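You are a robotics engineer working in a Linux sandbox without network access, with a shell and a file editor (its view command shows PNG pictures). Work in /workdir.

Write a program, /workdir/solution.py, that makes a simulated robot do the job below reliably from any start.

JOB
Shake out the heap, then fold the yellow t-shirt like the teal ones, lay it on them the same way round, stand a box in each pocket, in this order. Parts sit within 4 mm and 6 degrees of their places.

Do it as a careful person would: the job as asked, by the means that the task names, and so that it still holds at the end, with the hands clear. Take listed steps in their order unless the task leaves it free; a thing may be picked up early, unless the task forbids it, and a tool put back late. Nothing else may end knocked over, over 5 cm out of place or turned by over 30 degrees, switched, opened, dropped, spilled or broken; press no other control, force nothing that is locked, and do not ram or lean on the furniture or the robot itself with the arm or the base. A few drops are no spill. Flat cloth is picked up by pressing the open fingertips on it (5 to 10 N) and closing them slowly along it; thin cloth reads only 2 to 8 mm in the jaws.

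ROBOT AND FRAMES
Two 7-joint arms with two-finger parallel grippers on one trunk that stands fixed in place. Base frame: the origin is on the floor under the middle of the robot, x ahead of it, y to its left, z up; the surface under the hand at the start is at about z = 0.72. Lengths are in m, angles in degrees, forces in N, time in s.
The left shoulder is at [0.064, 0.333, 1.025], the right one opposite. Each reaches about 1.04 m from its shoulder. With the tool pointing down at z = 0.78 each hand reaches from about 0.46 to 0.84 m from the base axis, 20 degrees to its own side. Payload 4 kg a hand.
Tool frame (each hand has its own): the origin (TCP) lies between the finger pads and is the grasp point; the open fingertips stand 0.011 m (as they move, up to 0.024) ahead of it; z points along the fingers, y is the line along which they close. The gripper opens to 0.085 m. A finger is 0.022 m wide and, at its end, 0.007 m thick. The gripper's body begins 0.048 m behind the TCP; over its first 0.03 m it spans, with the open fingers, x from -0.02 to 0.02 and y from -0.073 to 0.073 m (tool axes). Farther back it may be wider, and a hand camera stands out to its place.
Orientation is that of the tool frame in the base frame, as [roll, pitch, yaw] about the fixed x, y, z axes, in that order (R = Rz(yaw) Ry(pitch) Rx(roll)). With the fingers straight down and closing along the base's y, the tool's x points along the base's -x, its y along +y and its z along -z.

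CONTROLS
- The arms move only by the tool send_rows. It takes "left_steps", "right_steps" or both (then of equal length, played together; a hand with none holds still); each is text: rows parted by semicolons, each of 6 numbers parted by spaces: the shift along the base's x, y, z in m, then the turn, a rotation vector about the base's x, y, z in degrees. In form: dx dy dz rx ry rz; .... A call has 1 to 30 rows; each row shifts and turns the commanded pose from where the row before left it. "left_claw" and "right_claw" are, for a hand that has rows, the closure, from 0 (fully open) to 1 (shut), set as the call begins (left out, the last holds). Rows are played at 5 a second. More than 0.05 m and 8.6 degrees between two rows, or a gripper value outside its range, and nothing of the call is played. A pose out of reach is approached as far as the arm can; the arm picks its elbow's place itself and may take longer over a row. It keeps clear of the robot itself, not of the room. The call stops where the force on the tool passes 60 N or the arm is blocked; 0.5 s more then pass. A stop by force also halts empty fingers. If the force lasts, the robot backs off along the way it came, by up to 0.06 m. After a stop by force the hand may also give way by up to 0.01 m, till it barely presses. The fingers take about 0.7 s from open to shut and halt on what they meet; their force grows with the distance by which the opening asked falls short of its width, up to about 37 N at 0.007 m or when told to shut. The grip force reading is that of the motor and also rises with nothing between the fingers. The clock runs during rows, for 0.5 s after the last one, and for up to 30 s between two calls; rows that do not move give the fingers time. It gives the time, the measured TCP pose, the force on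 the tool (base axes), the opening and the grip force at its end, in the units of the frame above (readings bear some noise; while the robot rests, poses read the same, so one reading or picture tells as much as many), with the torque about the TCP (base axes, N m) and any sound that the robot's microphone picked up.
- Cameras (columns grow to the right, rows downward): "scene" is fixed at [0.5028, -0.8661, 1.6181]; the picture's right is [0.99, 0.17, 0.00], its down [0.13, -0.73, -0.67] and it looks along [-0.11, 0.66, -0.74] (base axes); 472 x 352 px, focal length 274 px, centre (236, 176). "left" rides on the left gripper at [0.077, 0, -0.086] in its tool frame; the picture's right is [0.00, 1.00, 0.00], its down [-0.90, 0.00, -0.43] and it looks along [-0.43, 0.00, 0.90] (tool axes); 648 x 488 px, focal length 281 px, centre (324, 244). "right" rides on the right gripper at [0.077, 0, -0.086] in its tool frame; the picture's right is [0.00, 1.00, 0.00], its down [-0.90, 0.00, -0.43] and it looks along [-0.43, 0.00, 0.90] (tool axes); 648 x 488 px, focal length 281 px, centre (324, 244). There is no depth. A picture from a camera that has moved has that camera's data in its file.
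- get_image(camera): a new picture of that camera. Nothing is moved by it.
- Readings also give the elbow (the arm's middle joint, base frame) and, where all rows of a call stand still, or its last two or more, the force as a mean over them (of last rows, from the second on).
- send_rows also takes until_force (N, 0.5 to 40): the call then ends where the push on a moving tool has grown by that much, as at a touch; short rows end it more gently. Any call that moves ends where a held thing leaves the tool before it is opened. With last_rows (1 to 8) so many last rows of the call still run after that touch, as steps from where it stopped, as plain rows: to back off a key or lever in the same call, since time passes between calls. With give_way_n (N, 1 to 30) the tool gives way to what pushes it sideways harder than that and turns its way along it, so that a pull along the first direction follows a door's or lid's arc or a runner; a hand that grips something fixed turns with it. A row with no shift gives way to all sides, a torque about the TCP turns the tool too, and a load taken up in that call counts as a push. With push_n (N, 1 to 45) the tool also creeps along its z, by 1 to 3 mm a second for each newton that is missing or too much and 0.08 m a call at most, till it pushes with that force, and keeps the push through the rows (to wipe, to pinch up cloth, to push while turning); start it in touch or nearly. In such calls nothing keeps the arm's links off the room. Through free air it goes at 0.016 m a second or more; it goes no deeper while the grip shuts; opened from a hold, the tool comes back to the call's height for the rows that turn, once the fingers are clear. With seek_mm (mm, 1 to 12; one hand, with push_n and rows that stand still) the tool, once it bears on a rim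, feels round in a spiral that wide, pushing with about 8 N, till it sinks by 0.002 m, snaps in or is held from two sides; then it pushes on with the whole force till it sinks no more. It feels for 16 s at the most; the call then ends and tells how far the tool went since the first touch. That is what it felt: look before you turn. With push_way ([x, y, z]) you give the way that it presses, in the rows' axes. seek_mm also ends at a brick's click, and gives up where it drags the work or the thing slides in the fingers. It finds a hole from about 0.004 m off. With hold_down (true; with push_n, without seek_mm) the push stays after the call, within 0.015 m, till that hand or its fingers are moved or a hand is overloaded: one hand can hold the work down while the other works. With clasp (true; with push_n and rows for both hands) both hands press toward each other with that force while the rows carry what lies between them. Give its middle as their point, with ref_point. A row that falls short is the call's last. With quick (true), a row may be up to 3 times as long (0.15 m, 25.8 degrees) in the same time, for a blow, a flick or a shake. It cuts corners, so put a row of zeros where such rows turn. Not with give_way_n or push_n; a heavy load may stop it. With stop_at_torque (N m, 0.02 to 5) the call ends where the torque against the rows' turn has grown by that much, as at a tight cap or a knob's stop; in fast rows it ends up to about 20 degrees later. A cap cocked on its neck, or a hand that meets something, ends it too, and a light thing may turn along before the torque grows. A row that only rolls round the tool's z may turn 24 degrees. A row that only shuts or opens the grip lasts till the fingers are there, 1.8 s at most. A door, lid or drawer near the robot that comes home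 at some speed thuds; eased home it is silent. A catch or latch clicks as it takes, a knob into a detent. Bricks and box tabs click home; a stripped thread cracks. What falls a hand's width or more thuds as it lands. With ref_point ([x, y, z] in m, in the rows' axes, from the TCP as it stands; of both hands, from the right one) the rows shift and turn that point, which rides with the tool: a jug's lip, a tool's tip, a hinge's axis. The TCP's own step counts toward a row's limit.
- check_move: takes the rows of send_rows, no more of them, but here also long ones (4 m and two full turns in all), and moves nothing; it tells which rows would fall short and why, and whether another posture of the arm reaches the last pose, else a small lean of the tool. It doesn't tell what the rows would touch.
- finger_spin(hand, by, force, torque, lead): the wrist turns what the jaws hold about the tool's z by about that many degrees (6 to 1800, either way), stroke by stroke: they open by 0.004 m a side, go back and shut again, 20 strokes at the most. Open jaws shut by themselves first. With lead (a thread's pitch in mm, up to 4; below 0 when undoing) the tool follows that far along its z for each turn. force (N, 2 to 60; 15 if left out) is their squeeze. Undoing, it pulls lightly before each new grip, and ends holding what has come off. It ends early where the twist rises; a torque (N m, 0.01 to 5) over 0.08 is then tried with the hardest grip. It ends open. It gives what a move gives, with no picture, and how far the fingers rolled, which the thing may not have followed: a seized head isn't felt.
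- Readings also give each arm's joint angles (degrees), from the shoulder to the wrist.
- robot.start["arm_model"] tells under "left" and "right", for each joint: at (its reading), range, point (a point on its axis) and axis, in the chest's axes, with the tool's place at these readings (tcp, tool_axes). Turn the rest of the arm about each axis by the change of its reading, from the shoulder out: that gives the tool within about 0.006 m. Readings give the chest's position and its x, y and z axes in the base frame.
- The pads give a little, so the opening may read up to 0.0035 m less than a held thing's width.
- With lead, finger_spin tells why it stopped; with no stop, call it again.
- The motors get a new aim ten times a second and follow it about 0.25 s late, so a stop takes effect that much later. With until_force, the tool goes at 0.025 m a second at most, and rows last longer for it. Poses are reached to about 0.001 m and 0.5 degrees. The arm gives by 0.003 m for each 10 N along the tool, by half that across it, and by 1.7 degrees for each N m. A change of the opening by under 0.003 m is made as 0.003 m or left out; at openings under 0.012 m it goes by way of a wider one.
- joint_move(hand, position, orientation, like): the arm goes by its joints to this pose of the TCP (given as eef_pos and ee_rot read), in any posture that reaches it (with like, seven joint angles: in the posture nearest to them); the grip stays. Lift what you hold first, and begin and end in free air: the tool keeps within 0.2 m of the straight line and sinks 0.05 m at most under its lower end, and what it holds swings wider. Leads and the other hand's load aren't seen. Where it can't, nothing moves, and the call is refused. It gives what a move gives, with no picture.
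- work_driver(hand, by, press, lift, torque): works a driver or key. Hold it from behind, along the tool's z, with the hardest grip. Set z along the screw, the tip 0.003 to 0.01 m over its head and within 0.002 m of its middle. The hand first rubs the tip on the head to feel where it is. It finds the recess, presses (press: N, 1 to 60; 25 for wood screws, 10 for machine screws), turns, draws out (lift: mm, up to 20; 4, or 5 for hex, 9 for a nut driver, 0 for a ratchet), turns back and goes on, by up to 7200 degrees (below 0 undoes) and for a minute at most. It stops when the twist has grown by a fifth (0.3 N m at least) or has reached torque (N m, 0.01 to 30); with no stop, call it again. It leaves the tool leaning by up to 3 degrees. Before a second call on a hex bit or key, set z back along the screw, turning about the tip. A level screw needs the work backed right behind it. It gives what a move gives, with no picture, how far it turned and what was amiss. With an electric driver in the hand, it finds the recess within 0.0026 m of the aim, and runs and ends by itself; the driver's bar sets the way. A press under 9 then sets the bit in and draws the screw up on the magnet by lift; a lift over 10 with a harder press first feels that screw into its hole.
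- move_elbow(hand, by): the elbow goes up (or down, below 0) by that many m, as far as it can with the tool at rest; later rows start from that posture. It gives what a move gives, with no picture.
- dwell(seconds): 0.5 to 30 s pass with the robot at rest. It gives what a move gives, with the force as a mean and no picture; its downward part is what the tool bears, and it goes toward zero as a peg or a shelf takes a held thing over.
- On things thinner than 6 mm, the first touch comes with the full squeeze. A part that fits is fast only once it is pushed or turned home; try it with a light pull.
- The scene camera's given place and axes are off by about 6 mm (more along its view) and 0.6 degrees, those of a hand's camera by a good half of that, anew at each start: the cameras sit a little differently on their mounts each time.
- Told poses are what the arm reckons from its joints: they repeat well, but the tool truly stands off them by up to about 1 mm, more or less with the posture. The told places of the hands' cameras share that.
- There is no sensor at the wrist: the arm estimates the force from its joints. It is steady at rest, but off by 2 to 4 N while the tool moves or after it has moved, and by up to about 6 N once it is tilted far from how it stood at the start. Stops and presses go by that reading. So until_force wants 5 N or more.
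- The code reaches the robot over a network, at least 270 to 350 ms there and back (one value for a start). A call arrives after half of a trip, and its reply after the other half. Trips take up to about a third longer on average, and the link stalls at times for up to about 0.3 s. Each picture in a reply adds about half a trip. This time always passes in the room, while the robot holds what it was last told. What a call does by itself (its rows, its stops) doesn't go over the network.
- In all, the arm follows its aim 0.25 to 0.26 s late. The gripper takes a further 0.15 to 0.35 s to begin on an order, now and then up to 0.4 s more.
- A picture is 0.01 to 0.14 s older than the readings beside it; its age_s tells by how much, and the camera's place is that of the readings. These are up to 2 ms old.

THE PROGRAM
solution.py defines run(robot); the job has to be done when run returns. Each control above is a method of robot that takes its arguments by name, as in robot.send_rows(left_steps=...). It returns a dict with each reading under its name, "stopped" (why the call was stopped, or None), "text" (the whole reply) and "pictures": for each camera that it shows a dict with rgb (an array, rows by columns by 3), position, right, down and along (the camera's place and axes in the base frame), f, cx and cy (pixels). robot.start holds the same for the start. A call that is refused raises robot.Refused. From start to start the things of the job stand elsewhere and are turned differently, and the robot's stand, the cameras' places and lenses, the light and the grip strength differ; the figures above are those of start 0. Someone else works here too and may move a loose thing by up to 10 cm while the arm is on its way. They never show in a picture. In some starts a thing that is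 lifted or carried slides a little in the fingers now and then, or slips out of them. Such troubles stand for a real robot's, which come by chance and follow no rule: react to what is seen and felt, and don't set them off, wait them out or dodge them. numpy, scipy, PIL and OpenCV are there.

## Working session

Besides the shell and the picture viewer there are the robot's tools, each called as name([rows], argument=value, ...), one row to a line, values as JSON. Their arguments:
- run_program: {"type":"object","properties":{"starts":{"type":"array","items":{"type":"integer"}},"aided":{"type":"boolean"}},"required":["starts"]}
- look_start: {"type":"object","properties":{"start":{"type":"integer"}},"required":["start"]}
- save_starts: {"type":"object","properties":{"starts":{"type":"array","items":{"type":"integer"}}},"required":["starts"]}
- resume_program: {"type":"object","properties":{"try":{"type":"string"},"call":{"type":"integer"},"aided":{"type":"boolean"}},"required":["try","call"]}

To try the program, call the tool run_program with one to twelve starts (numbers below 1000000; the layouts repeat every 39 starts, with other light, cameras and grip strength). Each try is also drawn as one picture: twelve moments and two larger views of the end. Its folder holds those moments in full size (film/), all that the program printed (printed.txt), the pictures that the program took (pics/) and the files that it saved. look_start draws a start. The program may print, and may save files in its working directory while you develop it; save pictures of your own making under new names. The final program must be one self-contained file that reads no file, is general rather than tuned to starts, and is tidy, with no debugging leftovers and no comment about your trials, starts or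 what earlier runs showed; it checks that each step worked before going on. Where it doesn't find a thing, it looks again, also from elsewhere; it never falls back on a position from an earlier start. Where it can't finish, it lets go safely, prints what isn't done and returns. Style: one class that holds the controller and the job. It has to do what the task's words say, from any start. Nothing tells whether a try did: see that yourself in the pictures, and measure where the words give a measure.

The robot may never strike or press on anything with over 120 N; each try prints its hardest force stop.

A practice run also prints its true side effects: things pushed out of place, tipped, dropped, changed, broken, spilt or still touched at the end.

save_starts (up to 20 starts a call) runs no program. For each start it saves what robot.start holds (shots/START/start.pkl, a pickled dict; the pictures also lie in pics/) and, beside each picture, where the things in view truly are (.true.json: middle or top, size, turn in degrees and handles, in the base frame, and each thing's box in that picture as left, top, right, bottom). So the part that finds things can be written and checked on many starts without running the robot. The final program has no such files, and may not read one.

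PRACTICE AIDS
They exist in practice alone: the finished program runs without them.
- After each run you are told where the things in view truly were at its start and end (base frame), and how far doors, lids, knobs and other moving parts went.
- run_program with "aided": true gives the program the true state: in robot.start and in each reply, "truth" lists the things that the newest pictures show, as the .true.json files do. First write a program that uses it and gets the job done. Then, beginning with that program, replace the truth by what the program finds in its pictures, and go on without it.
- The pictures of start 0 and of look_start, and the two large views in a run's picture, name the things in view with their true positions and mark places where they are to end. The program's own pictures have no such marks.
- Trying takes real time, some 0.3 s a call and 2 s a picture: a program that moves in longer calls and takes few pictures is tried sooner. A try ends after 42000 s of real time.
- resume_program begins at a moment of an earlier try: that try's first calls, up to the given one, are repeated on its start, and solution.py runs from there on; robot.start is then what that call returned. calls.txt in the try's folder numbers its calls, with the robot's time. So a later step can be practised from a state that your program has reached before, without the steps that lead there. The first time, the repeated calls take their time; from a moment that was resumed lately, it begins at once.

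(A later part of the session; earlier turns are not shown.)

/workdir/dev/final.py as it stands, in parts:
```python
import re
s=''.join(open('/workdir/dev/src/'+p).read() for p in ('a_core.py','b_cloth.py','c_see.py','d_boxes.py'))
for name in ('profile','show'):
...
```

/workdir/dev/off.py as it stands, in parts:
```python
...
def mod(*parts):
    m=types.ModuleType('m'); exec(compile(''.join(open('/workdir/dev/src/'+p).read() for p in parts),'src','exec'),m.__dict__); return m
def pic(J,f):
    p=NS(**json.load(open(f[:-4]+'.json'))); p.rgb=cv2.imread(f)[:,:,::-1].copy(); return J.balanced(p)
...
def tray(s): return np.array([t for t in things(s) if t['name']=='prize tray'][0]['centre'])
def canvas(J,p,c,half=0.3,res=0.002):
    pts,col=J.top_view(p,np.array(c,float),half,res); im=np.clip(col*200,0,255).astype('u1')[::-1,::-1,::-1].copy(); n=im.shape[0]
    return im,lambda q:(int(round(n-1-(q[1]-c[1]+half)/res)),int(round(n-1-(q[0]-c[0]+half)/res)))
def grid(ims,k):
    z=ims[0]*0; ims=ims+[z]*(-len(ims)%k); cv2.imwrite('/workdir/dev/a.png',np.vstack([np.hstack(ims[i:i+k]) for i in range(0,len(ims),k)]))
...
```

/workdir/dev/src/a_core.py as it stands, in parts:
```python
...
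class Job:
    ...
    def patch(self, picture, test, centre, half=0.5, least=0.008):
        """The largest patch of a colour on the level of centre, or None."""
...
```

View /workdir/runs/043_start513/film.png

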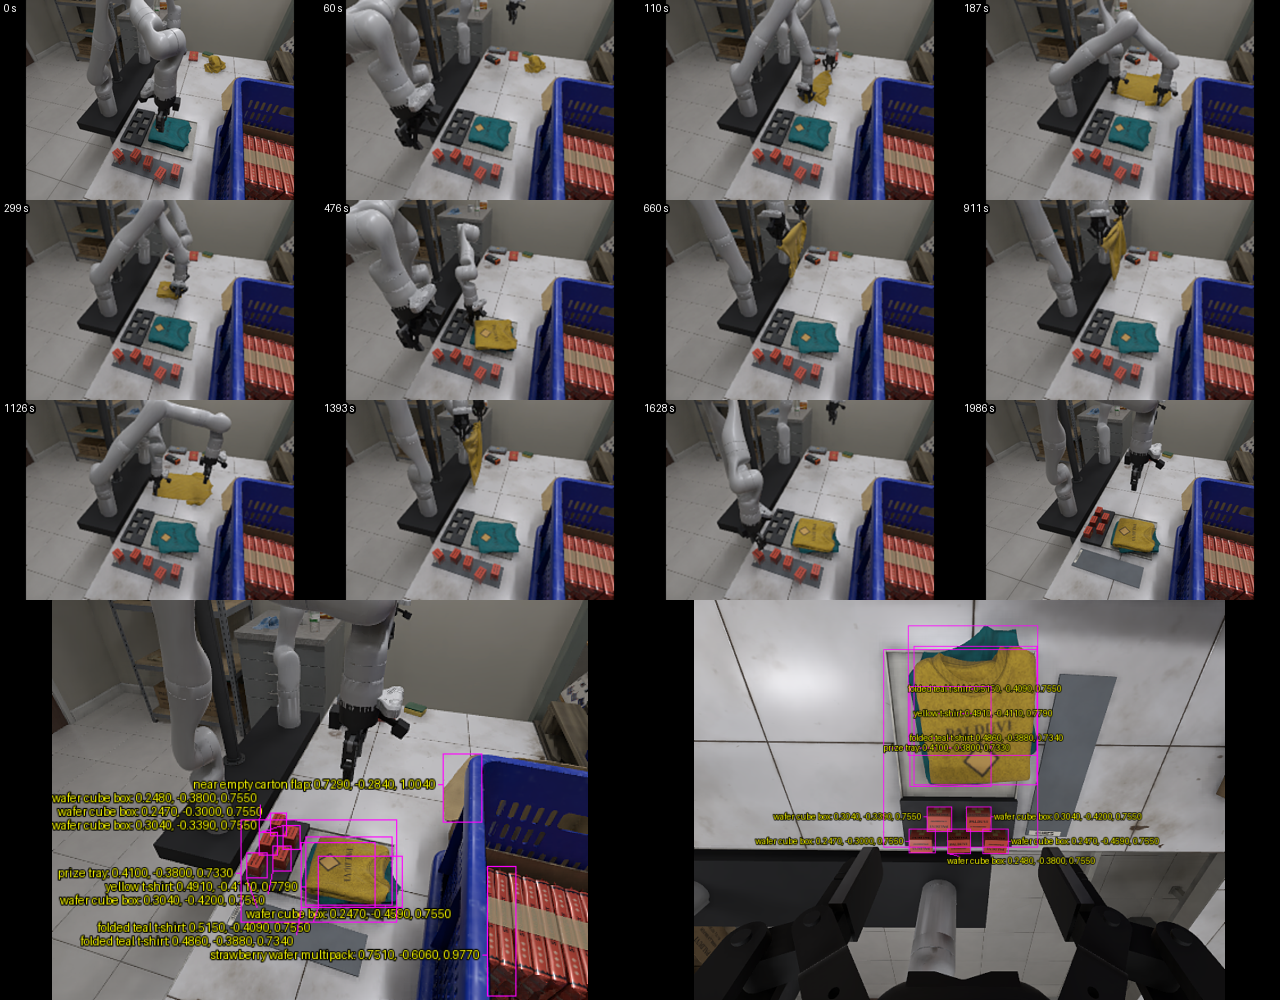

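```bash
cd /workdir/dev; cat src/b_cloth.py; nproc; ls -la --time-style=full-iso ../runs/043_start5*/printed.txt | awk '{print $7,$9}'; for s in 501 504 507 510 513 516 519 522 525 528 531 534; do tail -1 ../runs/043_start$s/calls.txt | cut -c1-60; done
```

```text
    # ------------------------------------------------------------------ looking about

    def look(self, target, offset, yaw=180, hand="right"):
        """A picture of the target by a hand's camera, from about that offset and at about that yaw.
        No two looks are from quite the same place, so that glare never hides a thing for long."""
        offset = offset + np.r_[self.chance.uniform(-0.02, 0.02, 2), 0]
        grids = np.meshgrid(np.arange(30, 331, 15.0), np.arange(-45, 46, 5.0), np.arange(-60, 46, 5.0), [0, 0.04, 0.08, 0.14])
        *angles, drawn = (g.ravel() for g in grids)
        angles = np.transpose(angles)
        axes = self.frame(angles)
        camera = target + offset + drawn[:, None] * self.unit(self.at(SHOULDER[hand] + 0.45 * X - target, 0) + 1e-6)
        ray = ((target - camera)[:, None] @ axes)[:, 0]
        down, across = np.degrees(np.arctan2(ray[:, :2], ray[:, 2:])).T
        tcp = camera - axes @ CAMERA
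        cost = (10 * self.strain(hand, tcp, axes) + abs(down + 8) + 0.4 * abs(across) + 300 * drawn
                + 0.15 * abs(angles[:, 0] - yaw) + 0.2 * np.hypot(angles[:, 1], angles[:, 2])
                + 0.3 * self.rearing(hand, tcp, axes) + self.crowding(hand, tcp, axes, self.pose(OTHER[hand])))
        self.stand({hand: np.c_[tcp, angles][np.argmin(cost)]})
        return self.picture(hand)

    def find_pile(self, near, distance):
        """Finds the teal pile's middle, and the way that its collars point, away from the print."""
        for shift in (0 * X, 0.12 * X, -0.1 * X, 0.22 * Y, -0.22 * Y):
            self.stand({"right": self.view_pose("right", near + shift, distance, 6)})
            pile = self.patch(self.picture("right"), self.is_teal, self.at(near, PILE_TOP - 0.008), half=0.7, least=0.02)
            if pile and pile.whole:
                badge = pile.points[pile.colour[:, 0] > pile.colour[:, 1]]
                pile = self.rectangle(pile, pile.centre - badge.mean(0) if len(badge) > 30 else X)
                self.pile, self.collar = self.at(pile.origin, PILE_TOP), pile.up
                self.note(f"pile {self.pile.round(3)} {self.azimuth(pile.up):.1f} {pile.length:.3f} {pile.width:.3f}")
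                return
        raise self.Failed("the teal pile is not to be seen")

    def survey(self):
        """Finds the pile, and from it the clear table on its left where the shirt is worked."""
        ahead = np.array([0.54, SHOULDER["right"][1], TABLE])
        self.swing_to("left", self.view_pose("left", ahead * [1, -1, 1], 0.6))
        self.swing_to("right", self.view_pose("right", ahead, 0.6, 6))
        self.find_pile(ahead, 0.6)
        front = self.pile[0] - 0.255
        self.near = float(np.clip(0.31, front + 0.005, front + 0.04))
        self.area = np.array([self.near + 0.22, np.clip(0.15, self.pile[1] + 0.4, self.pile[1] + 0.45), TABLE])

    def parked(self, hand):
        if hand == "right":
            return self.view_pose(hand, self.pile, 0.42, 6)
        place = np.array([0.42, self.area[1] + 0.42, 1.05])
        return self.plan(hand, [(place, -Z)], self.azimuth(place - SHOULDER[hand]) + 90)[0]

    def make_way(self):
        """Takes the right arm to where the left one can reach over the tray."""
        self.stand({"right": self.view_pose("right", self.pile - [0.06, 0.32, 0], 0.42, 6)})

    def see_shirt(self, level=0.003, near=None):
        """The shirt from above, with its edges taken to lie at that level over the table.
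        Looks where it should be, then round about, and centres it."""
        spots = [self.area + shift for shift in (0 * X, 0.15 * X + 0.25 * Y, -0.1 * X + 0.25 * Y, -0.45 * Y)]
        if near is not None:
            spots.insert(0, self.at(near, TABLE))
        for _ in range(8):
            spot = spots.pop(0)
            hand = "left" if spot[1] > self.pile[1] + 0.2 else "right"
            self.stand({hand: self.view_pose(hand, spot, 0.58), OTHER[hand]: self.parked(OTHER[hand])})
            shirt = self.patch(self.picture(hand), self.is_yellow, spot + level * Z, half=0.7)
            if shirt and shirt.whole and np.linalg.norm(shirt.centre - spot) < 0.16:
                return shirt
            if shirt:
                spots.insert(0, self.at(shirt.centre, TABLE))
            if not spots:
                break
        raise self.Failed("the yellow shirt is not to be seen")

    # ------------------------------------------------------------------ handling cloth

    def pinch(self, plans, inward, opening=0.035, level=TABLE, thickness=0):
        """Presses the open fingertips on the cloth at each plan's first pose and shuts them, and again
        farther in where they catch nothing, or less than the thickness of all its layers.
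        Over the tray, where the cloth may lie at any height, the hand feels its way down."""
        hands = list(plans)
        for attempt in range(3):
            poses, openings = {}, dict.fromkeys(hands, opening)
            for h in hands:
                poses[h] = plans[h][0] + np.r_[0.006 * attempt * inward[h], 0, 0, 0]
                poses[h][2] = level + 0.0015 - 0.0008 * attempt + self.finger_drop(self.frame(poses[h][3:]), opening)
            if attempt:
                self.jaws(openings)
            if min(abs(pose[1] - self.pile[1]) for pose in poses.values()) < 0.14:
                self.go({h: [self.raised(poses[h], 0.11)] for h in hands}, openings)
                self.move({h: [poses[h]] for h in hands}, step=0.005, until_force=7)
            else:
                above = {h: np.clip((self.pose(h) - poses[h])[2], 0.02, 0.08) for h in hands}
                self.go({h: [self.raised(poses[h], z) for z in (above[h], 0.01, 0.003, 0)] for h in hands}, openings)
            self.note("press")
            self.jaws(dict.fromkeys(hands, 0))
            self.move({h: [self.shifted(h, 0.012 * Z)] for h in hands}, rest=1)
            self.note("pinched")
            hands = [h for h in hands if not self.holds(h) or attempt == 0 and self.gap(h) < thickness]
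            if not hands:
                return
        raise self.Failed("the fingers did not catch the cloth")

    def holds(self, hand):
        return 0.0011 < self.gap(hand) < 0.028

    def carry(self, ways, **options):
        self.go(ways, **options)
        if not all(self.holds(h) for h in ways):
            raise self.Failed("the cloth slipped from the fingers")

    def release(self, strokes, rise=0.004, draw=2, opening=0.03):
        """Opens, strokes each edge down the given way, draws the fingers on out of its layers, and rises."""
        self.jaws(dict.fromkeys(strokes, opening))
        self.go({h: [self.eased(h, share * stroke + z * Z) for share, z in ((1, rise), (draw, 0.04), (draw, 0.11))]
                 for h, stroke in strokes.items()}, step=0.03)

    def shake(self, hands):
        """Flicks what hangs from the hands up and down, and lets it come to rest."""
        rows = np.outer([1, 0, -1, 0] * 2 + [0] * 3, FLICK)
        if self.send(dict.fromkeys(hands, rows), quick=True) or not all(self.holds(h) for h in hands):
            raise self.Failed("the cloth slipped from the fingers")

    def stretch(self, span):
        """Draws the hands apart till the cloth between them is taut, as it should be at about that span."""
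        way = max((span - (self.pose("left") - self.pose("right"))[1]) / 2, 0.03)
        self.move({h: [self.shifted(h, way * SIDE[h] * Y)] for h in HANDS}, step=0.005, until_force=5)
        self.note("stretch")
        self.carry({h: [self.shifted(h, -0.003 * SIDE[h] * Y)] for h in HANDS})

    def hang_and_drag(self, tip):
        """Lifts the shirt by one tip with the left hand, shakes it, and draws it out leftward along the table."""
        grasp = self.at(tip.place + 0.022 * tip.inward, TABLE)
        line = [(-0.23, 1.23), (-0.20, 1.15), (0.15, 0.80), (0.225, TABLE + 0.015)]
        points = [(grasp, -Z), (self.at(0.75 * grasp + 0.25 * self.area, 1.05), -Z), (self.at(self.area - 0.04 * X, 1.33), -Z)]
        points += [(self.at(self.area + y * Y, z), -Z) for y, z in line]
        plan = self.plan("left", points, self.azimuth(tip.inward) + 90, slack=45)
        if grasp[1] < self.pile[1] + 0.24:
            self.make_way()
        self.pinch({"left": plan}, {"left": tip.inward})
        self.carry({"left": [plan[1], plan[2] - FLICK]})
        self.shake(["left"])
        self.carry({"left": plan[3:]}, step=0.04)
        self.release({"left": 0.01 * Y})

    def hang(self, tips, inset, height, taut):
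        """Lifts the shirt by two tips at the table's near side, stretches it and shakes it."""
        tips = dict(zip(HANDS, sorted(tips, key=lambda tip: -tip.place[1])))
        left, right = grasps = [self.at(tips[h].place + inset * tips[h].inward, TABLE) for h in HANDS]
        span = np.linalg.norm(left - right) - 0.01
        turn = np.clip(90 - self.azimuth(left - right), -60, 60)
        line = [((left + right)[0] / 4 + self.near / 2, 0.65 * height), (self.near - 0.02 + FLICK[0], height + FLICK[2])]
        points = {h: [(grasp, -Z)] + [(np.array([x, self.area[1] + SIDE[h] * span / 2, TABLE + z]), -Z, turn) for x, z in line]
                  for h, grasp in zip(HANDS, grasps)}
        plans = self.plan_both(points, -turn, slack=30)
        self.pinch(plans, {h: tips[h].inward for h in HANDS})
        self.carry({h: [plans[h][1], plans[h][2] - FLICK] for h in HANDS})
        self.stretch(taut)
        self.shake(HANDS)
        self.note("hanging")

    def lay(self, line, step=0.04):
        """Takes both hands along a line of (x from the near side, height over the table)."""
        self.carry({h: [self.fit(h, np.array([self.near + x, self.fingertips(h)[1], TABLE + z]), -Z, self.pose(h)[3])[0]
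                        for x, z in line] for h in HANDS}, step=step)

    # ------------------------------------------------------------------ shaking out

    def lay_by_sleeves(self, *tips):
        """Hangs the shirt by two tips far apart, at best the sleeves, and lays it down away from the robot.
        The hands back up as they land, so that the collar, which hangs over, comes to lie outward."""
        self.hang(tips, inset=0.02, height=0.40, taut=0.46)
        self.lay([(-0.06, 0.33), (0.17, 0.11), (0.24, 0.09)])
        self.lay([(0.24, 0.085), (0.235, 0.06), (0.205, 0.012), (0.25, 0.012)], step=0.025)
        self.release(dict.fromkeys(HANDS, 0 * X))

    def lay_by_hem(self, *tips):
        """Hangs the shirt by the hem's corners, so that any tuck falls out, and lays it down toward the robot.
        The hands near each other as they let go, since a taut hem stays on fingers that have got inside it."""
        self.hang(tips, inset=0.026, height=0.47, taut=0.32)
        self.lay([(0.4, 0.47), (0.44, 0.41), (0.12, 0.06), (0.035, 0.012)])
        self.release({h: -0.022 * X - 0.014 * SIDE[h] * Y for h in HANDS}, draw=1.7)

    def flat_frame(self, shirt, hem):
        """The shirt's frame if its body lies open and square from the hem to the collar, else None."""
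        if not hem.square or hem.up[0] < 0.8 or self.body_cover(shirt, hem) < 0.94:
            return None
        neck = self.find_neck(shirt)
        up = self.unit(neck.origin - hem.origin) if neck else hem.up
        frame = SimpleNamespace(origin=hem.origin, up=up, across=np.cross(Z, up))
        lack = max(BODY_LENGTH + np.interp(abs(u), *NECK_LINE.T) - self.end(shirt, frame, 1, u, 0.005)
                   for u in np.linspace(-0.12, 0.12, 9))
        self.note(f"flat lack={lack:.3f} bent={up @ hem.across:.3f}")
        return frame if lack < 0.016 and abs(up @ hem.across) < 0.07 else None

    def sleeve(self, shirt, frame, side, upward=0):
        """The outermost point of the sleeve on one side, or one more toward its upper edge."""
        us, vs = self.local(shirt.outline, frame)
        place = shirt.outline[np.argmax(side * us + upward * vs - 9 * (vs < 0.22))]
        return SimpleNamespace(place=place, inward=-side * frame.across)

    def next_step(self, shirt, hem, face_up, done):
        """What to do with a shirt that does not lie flat yet, and by which tips. It comes to lie on its face
        if the left hand has the wearer's left side. What has hung lowest is a tip of a single layer."""
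        tips = self.corners(shirt)
        tips = tips if len(tips) > 1 else self.corners(shirt, bluntest=179)

        def outermost(way):
            return max(tips, key=lambda tip: tip.place @ way)

        def apart(tip, other):
            return np.linalg.norm(tip.place - other.place)

        def merit(tip):
            sharp = 0.0004 * (80 - max(tip.angle, 80))
            if done == ["heap"]:
                return sharp + np.linalg.norm(tip.place - shirt.centre) + 0.12 * tip.place[0]
            beyond_reach = 0.01 * max(self.fit("left", self.at(tip.place, TABLE), -Z, 180)[1] - 45, 0)
            way = {"fold": Y - X, "drag": -Y}.get(done[-1], -X)
            return sharp + tip.place @ way + self.chance.uniform(0, 0.03) - beyond_reach

        if hem and done != ["heap"]:
            sleeves = [self.sleeve(shirt, hem, side) for side in (1, -1)]
            if face_up or hem.up[0] < 0.8 or len(done) > 6:
                return "drag", [sleeves[face_up]]
            if done[-1] == "hem" and (hem.square or done[-2] == "hem"):
                return "sleeves", sleeves
            return "hem", hem.tips
        if done == ["drag"] and np.ptp(shirt.outline[:, 1]) > 0.38:
            return "sleeves", [outermost(Y), max(tips, key=lambda tip: apart(tip, outermost(Y)) - 0.27 * tip.place[0])]
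        if done == ["drag", "sleeves"] and shirt.area > 0.044:
            lowest = outermost(-X)
            if any(0.065 < apart(tip, lowest) < 0.1 for tip in tips):       # the two corners of a cuff
                return "sleeves", [lowest, max(tips, key=lambda tip: apart(tip, lowest))]
            if 0.17 < apart(outermost(Y), lowest) < 0.34:
                return "hem", [lowest, outermost(Y)]
        ends = [outermost(0.6 * side * Y - X) for side in (1, -1)]
        if done == ["drag", "sleeves", "sleeves"] and 0.29 < apart(*ends) < 0.34:
            return "hem", ends
        return "drag", [max(tips, key=merit)]

    def shake_out(self, state):
        """Works the shirt, a "heap" or a failed "fold", till it lies flat on its face, collar away.
        Returns it, and its frame."""
        steps = {"drag": self.hang_and_drag, "sleeves": self.lay_by_sleeves, "hem": self.lay_by_hem}
        done = [state]
        while self.now["time"] < PATIENCE:
            shirt = self.see_shirt()
            hem = self.find_hem(shirt)
            face_up = bool(hem and self.body_cover(shirt, hem) > 0.88 and self.print_share(shirt, hem, 0.15, 0.35) > 0.02)
            self.note(f"state {done} area={shirt.area:.3f} up={face_up} " + (f"square={hem.square} cover={self.body_cover(shirt, hem):.3f}" if hem else ""))
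            if hem and not face_up and done != ["heap"] and (frame := self.flat_frame(shirt, hem)):
                return shirt, frame
< truncated lines 253-323 >
... """Turns one side over by its hem corner and its sleeve: first the right one (side -1), then the left."""
        outward = side * frame.across
        sleeve = min(self.local(self.sleeve(shirt, frame, side, 0.35).place, frame)[1] - 0.008, 0.35)
        arcs = []
        for v, line, lands in zip((sleeve, 0.028), PIVOTS[side], (0.018 + 0.002 * side, 0.012)):
            u = self.edge(shirt, frame, side, v, 0.004) - 0.014
            base = self.at(frame.origin + v * frame.up, TABLE)
            arcs.append(self.arc(base + u * outward, base + (2 * line - u + 0.012) * outward + lands * Z,
                                 0.75 * (u - line), 45))
        far, near = HANDS[::side]
        plans = self.plan_both({far: arcs[0], near: arcs[1]}, self.azimuth(outward), camera=X)
        self.go({far: [self.eased(far, 0.2 * Z, plans[far][0])] * 2,
                 near: [self.eased(near, shift, plans[near][0]) for shift in (0.07 * Z - 0.16 * outward, 0.02 * Z)]})
        self.pinch(plans, dict.fromkeys(HANDS, -outward))
        self.carry({h: plan[1:] for h, plan in plans.items()})
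        self.release(dict.fromkeys(HANDS, -0.03 * outward))
        self.go({far: [self.eased(far, 0.14 * Z + 0.22 * side * Y)]})
        return self.see_crease(frame, side)

    def bring_into_reach(self, shirt, frame):
        """Where the right hand could not take the hem's left corner squarely, both press on the folded
        right side and slide the shirt toward the tray."""
        x, y, _ = frame.origin + 0.028 * frame.up + (self.edge(shirt, frame, 1, 0.028) - 0.014) * frame.across - SHOULDER["right"]
        shift = min(y - np.sqrt(0.69 ** 2 - x ** 2), shirt.outline[:, 1].min() - self.pile[1] - 0.155)
        if shift < 0.035:
            return shirt, frame
        places = {h: self.at(frame.origin + v * frame.up - (FOLD_LINE - 0.03) * frame.across, TABLE + 0.0025)
                  for h, v in (("right", 0.32), ("left", 0.06))}
        plans = self.plan_both({h: [(place, -Z), (place - shift * Y, -Z)] for h, place in places.items()},
                               self.azimuth(frame.across), camera=X)
        self.go({"right": [self.eased("right", 0.2 * Z, plans["right"][0])] * 2,
                 "left": [self.eased("left", way, plans["left"][0]) for way in (0.07 * Z + 0.16 * Y, 0.05 * Z)]})
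        self.go({h: [self.raised(plans[h][0], z) for z in (0.04, 0.01, 0)] for h in HANDS}, dict.fromkeys(HANDS, 0))
        self.note("slide")
        self.go({h: plans[h][1:] for h in HANDS}, step=0.02)
        self.note("slid")
        self.go({h: [self.eased(h, 0.07 * Z)] for h in HANDS})
        self.go({"right": [self.eased("right", 0.18 * Z - 0.15 * Y)]})
        frame.origin -= shift * Y
        return self.see_crease(frame, -1)

    def fold_half(self, shirt, frame):
        """Turns the collar end over onto the hem, a little short of it, so that the hem bears the collar."""
        plans = {}
        for h in HANDS:
            u, hem_u = (self.middle(shirt, frame, v) + out * SIDE[h] for v, out in ((0.34, 0.068), (0.04, 0.072)))
            grasp = frame.origin + u * frame.across + (self.end(shirt, frame, 1, u, 0.003) - 0.014) * frame.up
            landing = frame.origin + (hem_u + 0.003) * frame.across + 0.039 * frame.up
            points = self.arc(self.at(grasp, TABLE), self.at(landing, TABLE + 0.018), 0.125, 20, -0.12 * SIDE[h] * Y)
            plans[h] = self.plan(h, points, self.azimuth(frame.up), slack=45, camera=SIDE[h] * Y, flip=True)
        self.pinch(plans, dict.fromkeys(HANDS, -frame.up), level=TABLE + 0.001)
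        self.carry({h: plan[1:] for h, plan in plans.items()})
        self.note("half")
        self.release(dict.fromkeys(HANDS, -0.045 * frame.up), rise=0.003, draw=1)
        shirt = self.see_shirt(0.013, frame.origin + 0.11 * frame.up)
        self.profile(shirt, frame)
        return self.packet(shirt, -frame.up, slack=0.007)

    def rectangle(self, patch, up):
        """The smallest rectangle round a patch, as a frame at its middle that points about the way of up."""
        middle, sizes, angle = cv2.minAreaRect(patch.outline[:, :2].astype(np.float32))
        quarters = round((self.azimuth(up) - angle) / 90)
        up = self.way(angle + 90 * quarters)
        return SimpleNamespace(origin=self.at(middle, patch.centre[2]), up=up, across=np.cross(Z, up),
                               length=sizes[quarters % 2], width=sizes[1 - quarters % 2], filled=patch.area / np.prod(sizes))

    def sticking_out(self, patch, frame):
        """How far the patch reaches beyond the run of any of its four sides."""
        us, vs = self.local(patch.points, frame)
        return max(out.max() - np.median([out[abs(along - x) < 0.004].max(initial=0) for x in np.linspace(-0.07, 0.07, 11)])
                   for out, along in ((vs, us), (-vs, us), (us, vs), (-us, vs)))

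    def packet(self, shirt, up, slack):
        """The frame of the folded shirt. It has to be square and of the pile's size, give or take some slack,
        with its print on top and in the middle, and the collar spread out above that."""
        packet = self.rectangle(shirt, up)
        badge = self.find_badge(shirt, packet)
        if badge is None:
            raise self.Failed("the shirt's front does not lie smooth on top")
        packet.crease, packet.shoulders = self.end(shirt, packet, -1, badge[0], 0.03), badge[1] + BADGE_TO_SHOULDER
        packet.hem = packet.crease + BADGE_TO_HEM - (badge[1] - packet.crease)
        room = min(self.end(shirt, packet, 1, badge[0] + u) for u in (0.05, -0.05)) - packet.shoulders
        self.note(f"packet {packet.origin.round(3)} {self.azimuth(packet.up):.0f} L={packet.length:.3f} W={packet.width:.3f} filled={packet.filled:.2f} u={badge[0]:.3f} d={badge[1] - packet.crease:.3f} room={room:.3f} out={self.sticking_out(shirt, packet):.3f}")
        if abs([packet.length, packet.width] - FOLDED).max() > 0.02 + slack:
            raise self.Failed("the folded shirt is not of the pile's size")
        if packet.filled < 0.9 - 3 * slack or self.sticking_out(shirt, packet) > 0.015 + slack:
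            raise self.Failed("the folded shirt is not square")
        if abs(badge[0]) > 0.018 + slack or not -0.011 - slack < room < 0.04:
            raise self.Failed("the collar does not lie as it should")
        return packet

    # ------------------------------------------------------------------ laying the shirt on the pile

    def turn_round(self, packet):
        """Presses the open fingertips on the folded shirt and turns it on the table till it lies as the
        teal ones do, where both hands reach it well. The fingers stand aslant and turn the way that
        draws the crease and the collar along rather than pushes them."""
        start = self.at(packet.origin, TABLE)
        end = np.array([self.near + 0.13, np.clip(0, self.pile[1] + 0.33, self.area[1]), TABLE])
        hand = "left" if start[1] > 0 else "right"
        turn = self.wrap(self.azimuth(self.collar) - self.azimuth(packet.up) - 180) - 180 * SIDE[hand]
        yaw = self.azimuth(packet.up) + 58 * SIDE[hand]
        poses = np.linspace(np.r_[start, yaw, 0, 0], np.r_[end, yaw + turn, 0, 0], 7)
        poses[:, 2] += self.finger_drop(self.frame(poses[0, 3:]), MAX_OPENING) + 0.005
        self.stand({OTHER[hand]: self.parked(OTHER[hand]), hand: self.raised(poses[0], 0.1)})
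        self.go({hand: [self.raised(poses[0], 0.025), poses[0]]}, step=0.02)
        self.note(f"spin {self.now[hand + '_wrist_force']}")
        self.go({hand: poses[1:]})
        self.go({hand: [self.eased(hand, 0.12 * Z)]})
        return self.see_shirt(0.013, end)

    def lay_on_pile(self, shirt):
        """Lifts the folded shirt by both shoulders, all layers together, and lays it out over the pile
        from its crease. The fingers lean outward as they land, so that the edge is not tucked under."""
        packet = self.packet(shirt, self.collar, slack=0.007)
        self.find_pile(self.pile, 0.42)
        turn = self.wrap(self.azimuth(self.collar) - self.azimuth(packet.up))
        if abs(turn) > 30:
            raise self.Failed("the shirt did not turn round")
        middle = self.middle(shirt, packet, 0.04)
        edges = {h: min(self.end(shirt, packet, 1, middle + 0.067 * SIDE[h], 0.006), packet.hem + 0.003) for h in HANDS}
        opening = max(max(edges.values()) - packet.shoulders, 0.008) + 0.04
        plans = {}
        for h in HANDS:
            u, splay = 0.067 * SIDE[h], -0.12 * SIDE[h] * Y
            v = edges[h] + 0.002 - opening / 2
            hang = v - opening / 2 - packet.crease
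            grasp = self.at(packet.origin + (middle + u) * packet.across + v * packet.up, TABLE)
            foot = self.pile - packet.length / 2 * self.collar + (u - 0.002) * np.cross(Z, self.collar)
            points = [(grasp, splay - Z), (grasp - 0.3 * hang * packet.up + 0.6 * hang * Z, splay - Z),
                      (self.at(grasp - 0.6 * hang * packet.up, PILE_TOP + hang + 0.06), splay - Z)]
            end = hang + 0.006
            for x, z, share in ((0, hang + 0.06, 0), (0, hang + 0.012, 0), (0.5 * hang, 0.78 * hang, 0.5),
                                (end - 0.012, 0.052, 1), (end - 0.012, 0.028, 1), (end - 0.006, 0.013, 1), (end, 0.013, 1)):
                points.append((foot + x * self.collar + z * Z, splay + self.slant(self.collar, 18 * share), turn))
            plans[h] = self.plan(h, points, self.azimuth(packet.up), slack=30, camera=SIDE[h] * Y)
        pushed_on = 0.0007 * (abs(plans["left"][-1][4]) - 17)      # by fingers that point ahead, as they leave
        for pose in plans["left"][3:] + plans["right"][3:]:
            pose[:3] -= pushed_on * self.collar
        self.pinch(plans, dict.fromkeys(HANDS, -packet.up), opening, level=TABLE + 0.002, thickness=0.0045)
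        self.carry({h: plans[h][1:4] for h in HANDS}, step=0.035, rest=4)
        self.carry({h: plans[h][4:7] for h in HANDS}, step=0.025)
        self.carry({h: plans[h][7:] for h in HANDS}, step=0.015)
        self.note("laid")
        self.release(dict.fromkeys(HANDS, 0.05 * self.collar), rise=0.014, draw=1, opening=0.046)

    def see_laid(self):
        """The shirt on the pile, seen with both hands clear of it."""
        self.stand({h: self.parked(h) for h in HANDS})
        shirt = self.patch(self.picture("right"), self.is_yellow, self.pile + 0.013 * Z, half=0.4)
        if shirt is None or np.linalg.norm(shirt.centre - self.pile) > 0.085:
            raise self.Failed("the shirt does not lie on the pile")
        return shirt

    def lies_square(self, shirt, slack):
        """Whether the shirt lies edge over edge on the pile, give or take some slack."""
        us, vs = self.local(shirt.outline, SimpleNamespace(origin=self.pile, up=self.collar, across=np.cross(Z, self.collar)))
        off = np.array([vs.max(), -vs.min(), us.max(), -us.min()]) - np.repeat(FOLDED, 2) / 2
        turn = self.wrap(self.azimuth(self.collar) - self.azimuth(self.rectangle(shirt, self.collar).up))
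        self.note(f"on pile {(off * 1e3).round()} {turn:.1f}")
        return abs(off).max() < 0.02 + slack and off[2:].sum() < 0.023 + slack and abs(turn) < 7 + 500 * slack

    def draw_into_place(self, shirt):
        """Takes a shirt that lies askew on the pile by its crease, all layers together, and draws it square."""
        packet = self.rectangle(shirt, self.collar)
        turn = self.wrap(self.azimuth(self.collar) - self.azimuth(packet.up))
        aside = np.clip((self.pile - packet.origin) @ packet.across / 2, -0.01, 0.01)
        plans = {}
        for h in HANDS:
            u, down = aside + 0.067 * SIDE[h], -0.12 * SIDE[h] * Y - Z
            arm = u * packet.across + (self.end(shirt, packet, -1, u, 0.006) + 0.0145) * packet.up
            grasp, goal = self.at(packet.origin + arm, PILE_TOP), self.pile + 0.004 * self.collar + self.upright(turn) @ arm
            points = [(grasp, down), (grasp + 0.025 * Z, down), (goal + 0.025 * Z, down, turn), (goal + 0.012 * Z, down, turn)]
            plans[h] = self.plan(h, points, self.azimuth(packet.up), slack=30, camera=SIDE[h] * Y)
        self.pinch(plans, dict.fromkeys(HANDS, packet.up), level=PILE_TOP + 0.001)
        self.carry({h: plan[1:] for h, plan in plans.items()}, step=0.015)
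        self.release(dict.fromkeys(HANDS, -0.03 * self.collar), rise=0.012, draw=1)

    def square_up(self):
        """Puts the laid shirt right where it has followed the fingers. Returns it as it then lies."""
        for _ in range(2):
            shirt = self.see_laid()
            if self.lies_square(shirt, slack=-0.002):
                return shirt
            self.draw_into_place(shirt)
        return self.see_laid()

    def check_pile(self, shirt, slack):
        """The shirt has to lie neatly folded on the teal ones, edge over edge and the same way round."""
        self.packet(shirt, self.collar, slack)
        if not self.lies_square(shirt, slack) or self.patch(shirt.picture, self.is_teal, self.pile, half=0.3):
            raise self.Failed("the shirt does not lie square on the pile")

    def fold_and_lay(self):
        """Shakes the shirt out, folds it and lays it on the pile. Begins again if that comes out untidy."""
        for state in ["heap"] + ["fold"] * 4:
            shirt, frame = self.shake_out(state)
            try:
                self.profile(shirt, frame)
                shirt, frame = self.bring_into_reach(*self.fold_side(shirt, frame, -1))
                shirt, frame = self.fold_side(shirt, frame, 1)
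                self.lay_on_pile(self.turn_round(self.fold_half(shirt, frame)))
                self.check_pile(self.square_up(), slack=0.001)
                return
            except self.Failed as trouble:
                print(trouble)
                self.let_go()
        raise self.Failed("the shirt could not be folded and laid neatly")

    def show(self):
        self.go({"left": [self.fit("left", self.pile + [0, 0.24, 0.06], self.slant(-Y, 63), 90)[0]]})
        self.picture("left")
        self.go({"left": [self.parked("left")]})
2
13:24:11.571586628 ../runs/043_start501/printed.txt
13:18:53.671573219 ../runs/043_start504/printed.txt
13:21:32.611579923 ../runs/043_start507/printed.txt
13:33:46.139610862 ../runs/043_start510/printed.txt
16:32:24.144062930 ../runs/043_start513/printed.txt
13:26:34.935592675 ../runs/043_start516/printed.txt
13:23:23.343584594 ../runs/043_start519/printed.txt
13:19:56.687575877 ../runs/043_start522/printed.txt
16:18:54.716028789 ../runs/043_start525/printed.txt
17:58:13.516448377 ../runs/043_start528/printed.txt
13:28:54.015598541 ../runs/043_start531/printed.txt
13:28:06.971596557 ../runs/043_start534/printed.txt
307 676.9 s get_image
316 681.5 s get_image
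334 733.4 s get_image
344 774.4 s get_image
751 1985.6 s send_rows
305 721.5 s get_image
387 862.5 s get_image
296 647.0 s get_image
733 1792.9 s get_image
685 2037.5 s send_rows
503 998.0 s get_image
313 714.1 s get_image
```

```bash
cd /workdir/dev; cat off.py; sed -n 253,323p src/b_cloth.py; ls ../runs/043_start513/pics | grep png | tr '\n' ' ' | sed 's/.png//g'; echo; ls ../runs/043_start528/pics | grep png | tr '\n' ' '| sed 's/.png//g'; echo; sed -n 170,215p ../runs/043_start513/calls.txt | tr '\n' ';'
```

```text
import sys,types,json,glob,cv2,numpy as np
from types import SimpleNamespace as NS
def mod(*parts):
    m=types.ModuleType('m'); exec(compile(''.join(open('/workdir/dev/src/'+p).read() for p in parts),'src','exec'),m.__dict__); return m
def pic(J,f):
    p=NS(**json.load(open(f[:-4]+'.json'))); p.rgb=cv2.imread(f)[:,:,::-1].copy(); return J.balanced(p)
def things(s): return json.load(open(f'/workdir/shots/{s%39}/pics/000_scene.true.json'))['things']
def tray(s): return np.array([t for t in things(s) if t['name']=='prize tray'][0]['centre'])
def canvas(J,p,c,half=0.3,res=0.002):
    pts,col=J.top_view(p,np.array(c,float),half,res); im=np.clip(col*200,0,255).astype('u1')[::-1,::-1,::-1].copy(); n=im.shape[0]
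    return im,lambda q:(int(round(n-1-(q[1]-c[1]+half)/res)),int(round(n-1-(q[0]-c[0]+half)/res)))
def grid(ims,k):
    z=ims[0]*0; ims=ims+[z]*(-len(ims)%k); cv2.imwrite('/workdir/dev/a.png',np.vstack([np.hstack(ims[i:i+k]) for i in range(0,len(ims),k)]))
def shots(run):
    """call number -> picture file"""
    d=f'/workdir/runs/{run}'; fs=[f for f in sorted(glob.glob(d+'/pics/*.png'),key=lambda f:int(f.split('/')[-1].split('_')[0])) if not f.split('/')[-1].startswith('000')]
    ns=[int(l.split()[0]) for l in open(d+'/calls.txt') if 'get_image' in l]
    return dict(zip(ns[-len(fs):],fs))
            step, tips = self.next_step(shirt, hem, face_up, done)
            try:
                steps[step](*tips)
                done = [step] if step == "drag" else done + [step]
            except self.Failed as trouble:
                print(trouble)
                self.let_go()
                done = done if done == ["heap"] else done + ["failed"]
        raise self.Failed("the shirt would not lie flat")

    def let_go(self):
        """Lowers whatever cloth is still held onto the clear table, opens and rises."""
        holding = [h for h in HANDS if self.holds(h)]
        empty = [h for h in HANDS if h not in holding]
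        if empty:
            self.move({h: [self.eased(h, 0.05 * Z), self.parked(h)] for h in empty})
        if holding:
            middle = np.mean([self.fingertips(h) for h in holding], axis=0)
            if middle[2] > TABLE + 0.08:
                shift = self.at(self.area - middle, 0)
                self.move({h: [self.eased(h, shift), self.eased(h, shift + (TABLE + 0.08 - middle[2]) * Z)]
                           for h in holding})
            self.jaws(dict.fromkeys(holding, 0.04))
            self.move({h: [self.eased(h, z * Z - 0.012 * SIDE[h] * Y) for z in (0.02, 0.12)] for h in holding})

    # ------------------------------------------------------------------ folding

    def arc(self, grasp, landing, height, lean, side_lean=0 * X):
        """Fingertip points that turn a flap over from grasp to landing."""
        back = self.unit(self.at(grasp - landing, 0))
        points = []
        for share in np.linspace(0, 1, 9):
            place = grasp + (landing - grasp) * (1 - np.cos(np.pi * share)) / 2 + height * np.sin(np.pi * share) * Z
            points.append((place, self.unit(self.slant(back, lean * share) + side_lean)))
        return points

    def edge(self, shirt, frame, side, v, band=0.012):
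        """How far the outline reaches to one side at the height v."""
        us, vs = self.local(shirt.outline, frame)
        there = abs(vs - v) < band
        if not there.any():
            raise self.Failed("the shirt is not where it was")
        return (side * us[there]).max()

    def end(self, shirt, frame, sign, u, band=0.012):
        """The height v to which the outline reaches toward the collar (sign 1) or the other way (-1), at u."""
        return sign * self.edge(shirt, SimpleNamespace(origin=frame.origin, up=frame.across, across=frame.up), sign, u, band)

    def middle(self, shirt, frame, v):
        return (self.edge(shirt, frame, 1, v) - self.edge(shirt, frame, -1, v)) / 2

    def profile(self, shirt, frame):
        us, vs = self.local(shirt.outline, frame)
        ticks = np.arange(vs.min() + 0.02, vs.max() - 0.01, 0.045)
        self.note(f"v {vs.min():.3f} {vs.max():.3f} u+ {[int(1000 * self.edge(shirt, frame, 1, v)) for v in ticks]} u- {[int(1000 * self.edge(shirt, frame, -1, v)) for v in ticks]}")

    def see_crease(self, frame, side):
        """The shirt with one side turned over, and its frame taken anew from that crease."""
        shirt, outward = self.see_shirt(0.008, frame.origin + 0.21 * frame.up), side * frame.across
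        self.profile(shirt, frame)
        crease = self.fit_line(np.array([frame.origin + v * frame.up + self.edge(shirt, frame, side, v) * outward
                                         for v in np.arange(0.03, 0.38, 0.03)]))
        if crease.rough > 0.012 or abs((crease.middle - frame.origin) @ outward - FOLD_LINE) > 0.035:
            raise self.Failed("the side is not folded straight")
        across = np.cross(Z, crease.way)
        frame = SimpleNamespace(origin=crease.middle - side * FOLD_LINE * across, up=crease.way, across=across)
        frame.origin += self.end(shirt, frame, -1, 0, 0.03) * frame.up
        return shirt, frame

    def fold_side(self, shirt, frame, side):
        """Turns one side over by its hem corner and its sleeve: first the right one (side -1), then the left."""
000_left 000_right 000_scene 006_right 009_right 011_right 014_right 016_right 019_right 023_left 025_left 029_left 033_left 036_left 050_left 067_left 082_left 096_left 109_left 124_left 132_left 134_right 146_right 149_left 151_right 172_left 174_right 194_left 196_right 216_left 218_right 237_left 250_left 261_left 272_left 286_left 299_left 310_left 324_left 337_left 347_left 361_left 375_left 388_left 398_left 412_left 426_left 439_left 451_left 461_left 475_left 482_left 484_right 495_right 498_left 500_right 512_left 523_left 536_left 550_left 562_left 574_left 585_left 593_left 600_left 602_right 612_right 614_right 616_right 618_right 620_right 622_right 624_right 626_right 628_right 630_right 635_right 641_right 644_right 647_right 651_right 653_right 655_right 657_right 659_right 661_right 663_right 665_right 667_right 671_right 677_right 680_right 684_right 688_right 690_right 692_right 694_right 696_right 698_right 700_right 702_right 704_right 708_right 714_right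 717_right 720_right 724_right 727_right 729_right 732_right 734_right 736_right 738_right 740_right 742_right 746_right 752_right 755_right 758_right 762_right 764_right 766_right 768_right 770_right 773_right 775_right 778_right 782_right 784_right 786_right 788_right 792_right 798_right 801_right 804_right 809_right 811_right 813_right 
000_left 000_right 000_scene 006_right 008_right 011_right 014_right 016_right 019_right 023_left 026_left 028_left 032_left 035_left 049_left 068_left 083_left 097_left 109_left 120_left 127_left 129_right 145_right 156_right 159_left 161_right 175_left 186_left 201_left 215_left 229_left 241_left 252_left 260_left 268_left 270_right 281_right 291_right 300_right 304_left 306_right 319_left 329_left 343_left 357_left 370_left 381_left 392_left 400_left 408_left 410_right 420_right 430_right 439_right 442_left 445_right 462_left 473_left 486_left 500_left 510_left 524_left 534_left 548_left 550_left 562_left 573_left 586_left 600_left 612_left 623_left 634_left 642_left 649_left 651_right 662_right 671_right 680_right 683_left 685_right 703_left 713_left 727_left 740_left 
170 467.4 s send_rows;171 469.5 s send_rows;172 471.6 s send_rows;173 476.3 s send_rows;174 478.3 s send_rows;175 479.5 s send_rows;176 485.7 s send_rows;177 489.5 s send_rows;178 489.8 s get_image;179 493.8 s send_rows;180 494.2 s get_image;181 497.4 s send_rows;182 503.1 s send_rows;183 508.2 s send_rows;184 509.9 s send_rows;185 511.0 s send_rows;186 513.2 s send_rows;187 514.8 s send_rows;188 519.6 s send_rows;189 521.3 s send_rows;190 522.6 s send_rows;191 527.0 s send_rows;192 530.9 s send_rows;193 536.8 s send_rows;194 538.3 s send_rows;195 540.5 s send_rows;196 544.2 s send_rows;197 544.6 s get_image;198 550.3 s send_rows;199 553.6 s send_rows;200 555.6 s send_rows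;201 559.8 s send_rows;202 562.3 s send_rows;203 563.4 s send_rows;204 566.9 s send_rows;205 573.8 s send_rows;206 575.5 s send_rows;207 577.6 s send_rows;208 581.0 s send_rows;209 581.4 s get_image;210 585.6 s send_rows;211 587.1 s send_rows;212 589.1 s send_rows;213 593.6 s send_rows;214 598.2 s send_rows;215 604.1 s send_rows;
```

View /workdir/runs/043_start528/film.png

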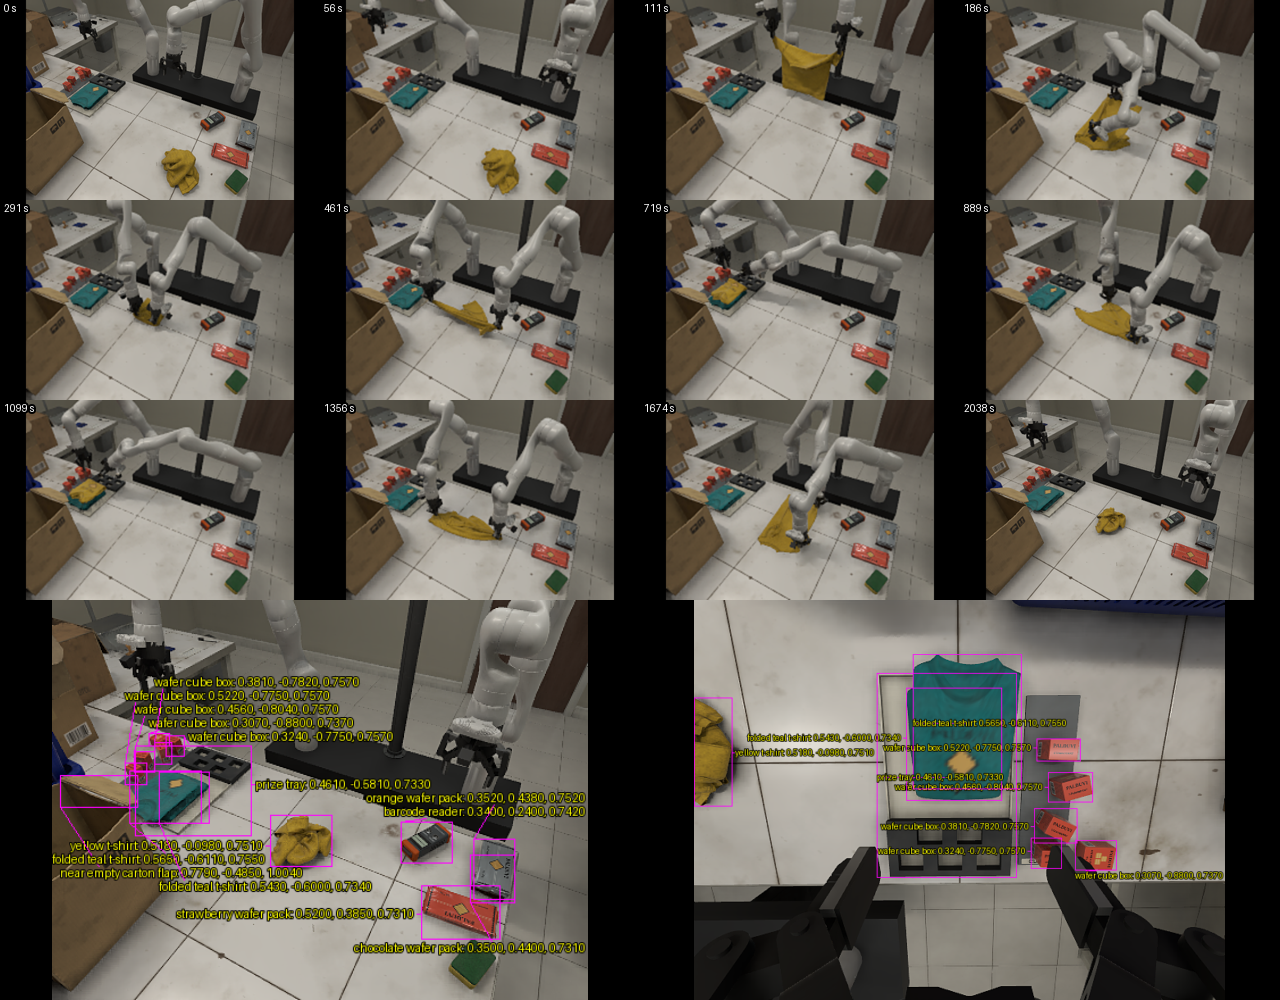

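```bash
cd /workdir/dev; cat > t40.py <<'E'
from off import *
m=mod('a_core.py','b_cloth.py','c_see.py','d_boxes.py')
C=[v for k,v in m.__dict__.items() if isinstance(v,type) and hasattr(v,'top_view')][0]
J=C.__new__(C)
ims=[]
def add(s,name,c=None,z=.78,half=.2):
    f=f'/workdir/runs/043_start{s}/pics/{name}.png'; p=pic(J,f)
    if c is None: c=tray(s)+[.057,0,0]; c[2]=z
    if isinstance(c,str):
        t=(0.733-p.position[2])/p.along[2]; c0=np.array(p.position)+t*np.array(p.along)
        sh=J.patch(p,J.is_yellow,c0,half=.7); c=sh.centre
    im,_=canvas(J,p,c,half,half/125); cv2.putText(im,f'{s} {name}',(4,14),0,.5,(0,0,255),1); ims.append(im[:250,:250])
for a in sys.argv[1:]:
    s,n,*k=a.split(':'); add(int(s),n,'y' if k else None,half=.3 if k==['w'] else .2)
grid(ims,6)
E
python3 t40.py 513:132_left:y 513:134_right 513:146_right 513:151_right 513:174_right 513:196_right 513:218_right 513:482_left:y 513:484_right 513:495_right 513:600_left:y 513:612_right 528:127_left:y 528:129_right 528:145_right 528:156_right 528:268_left:y 528:270_right 528:281_right 528:291_right 528:300_right 528:408_left:y 528:410_right 528:420_right 528:430_right 528:439_right 528:649_left:y 528:662_right 528:671_right 528:680_right
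```

```text
(no output)
```

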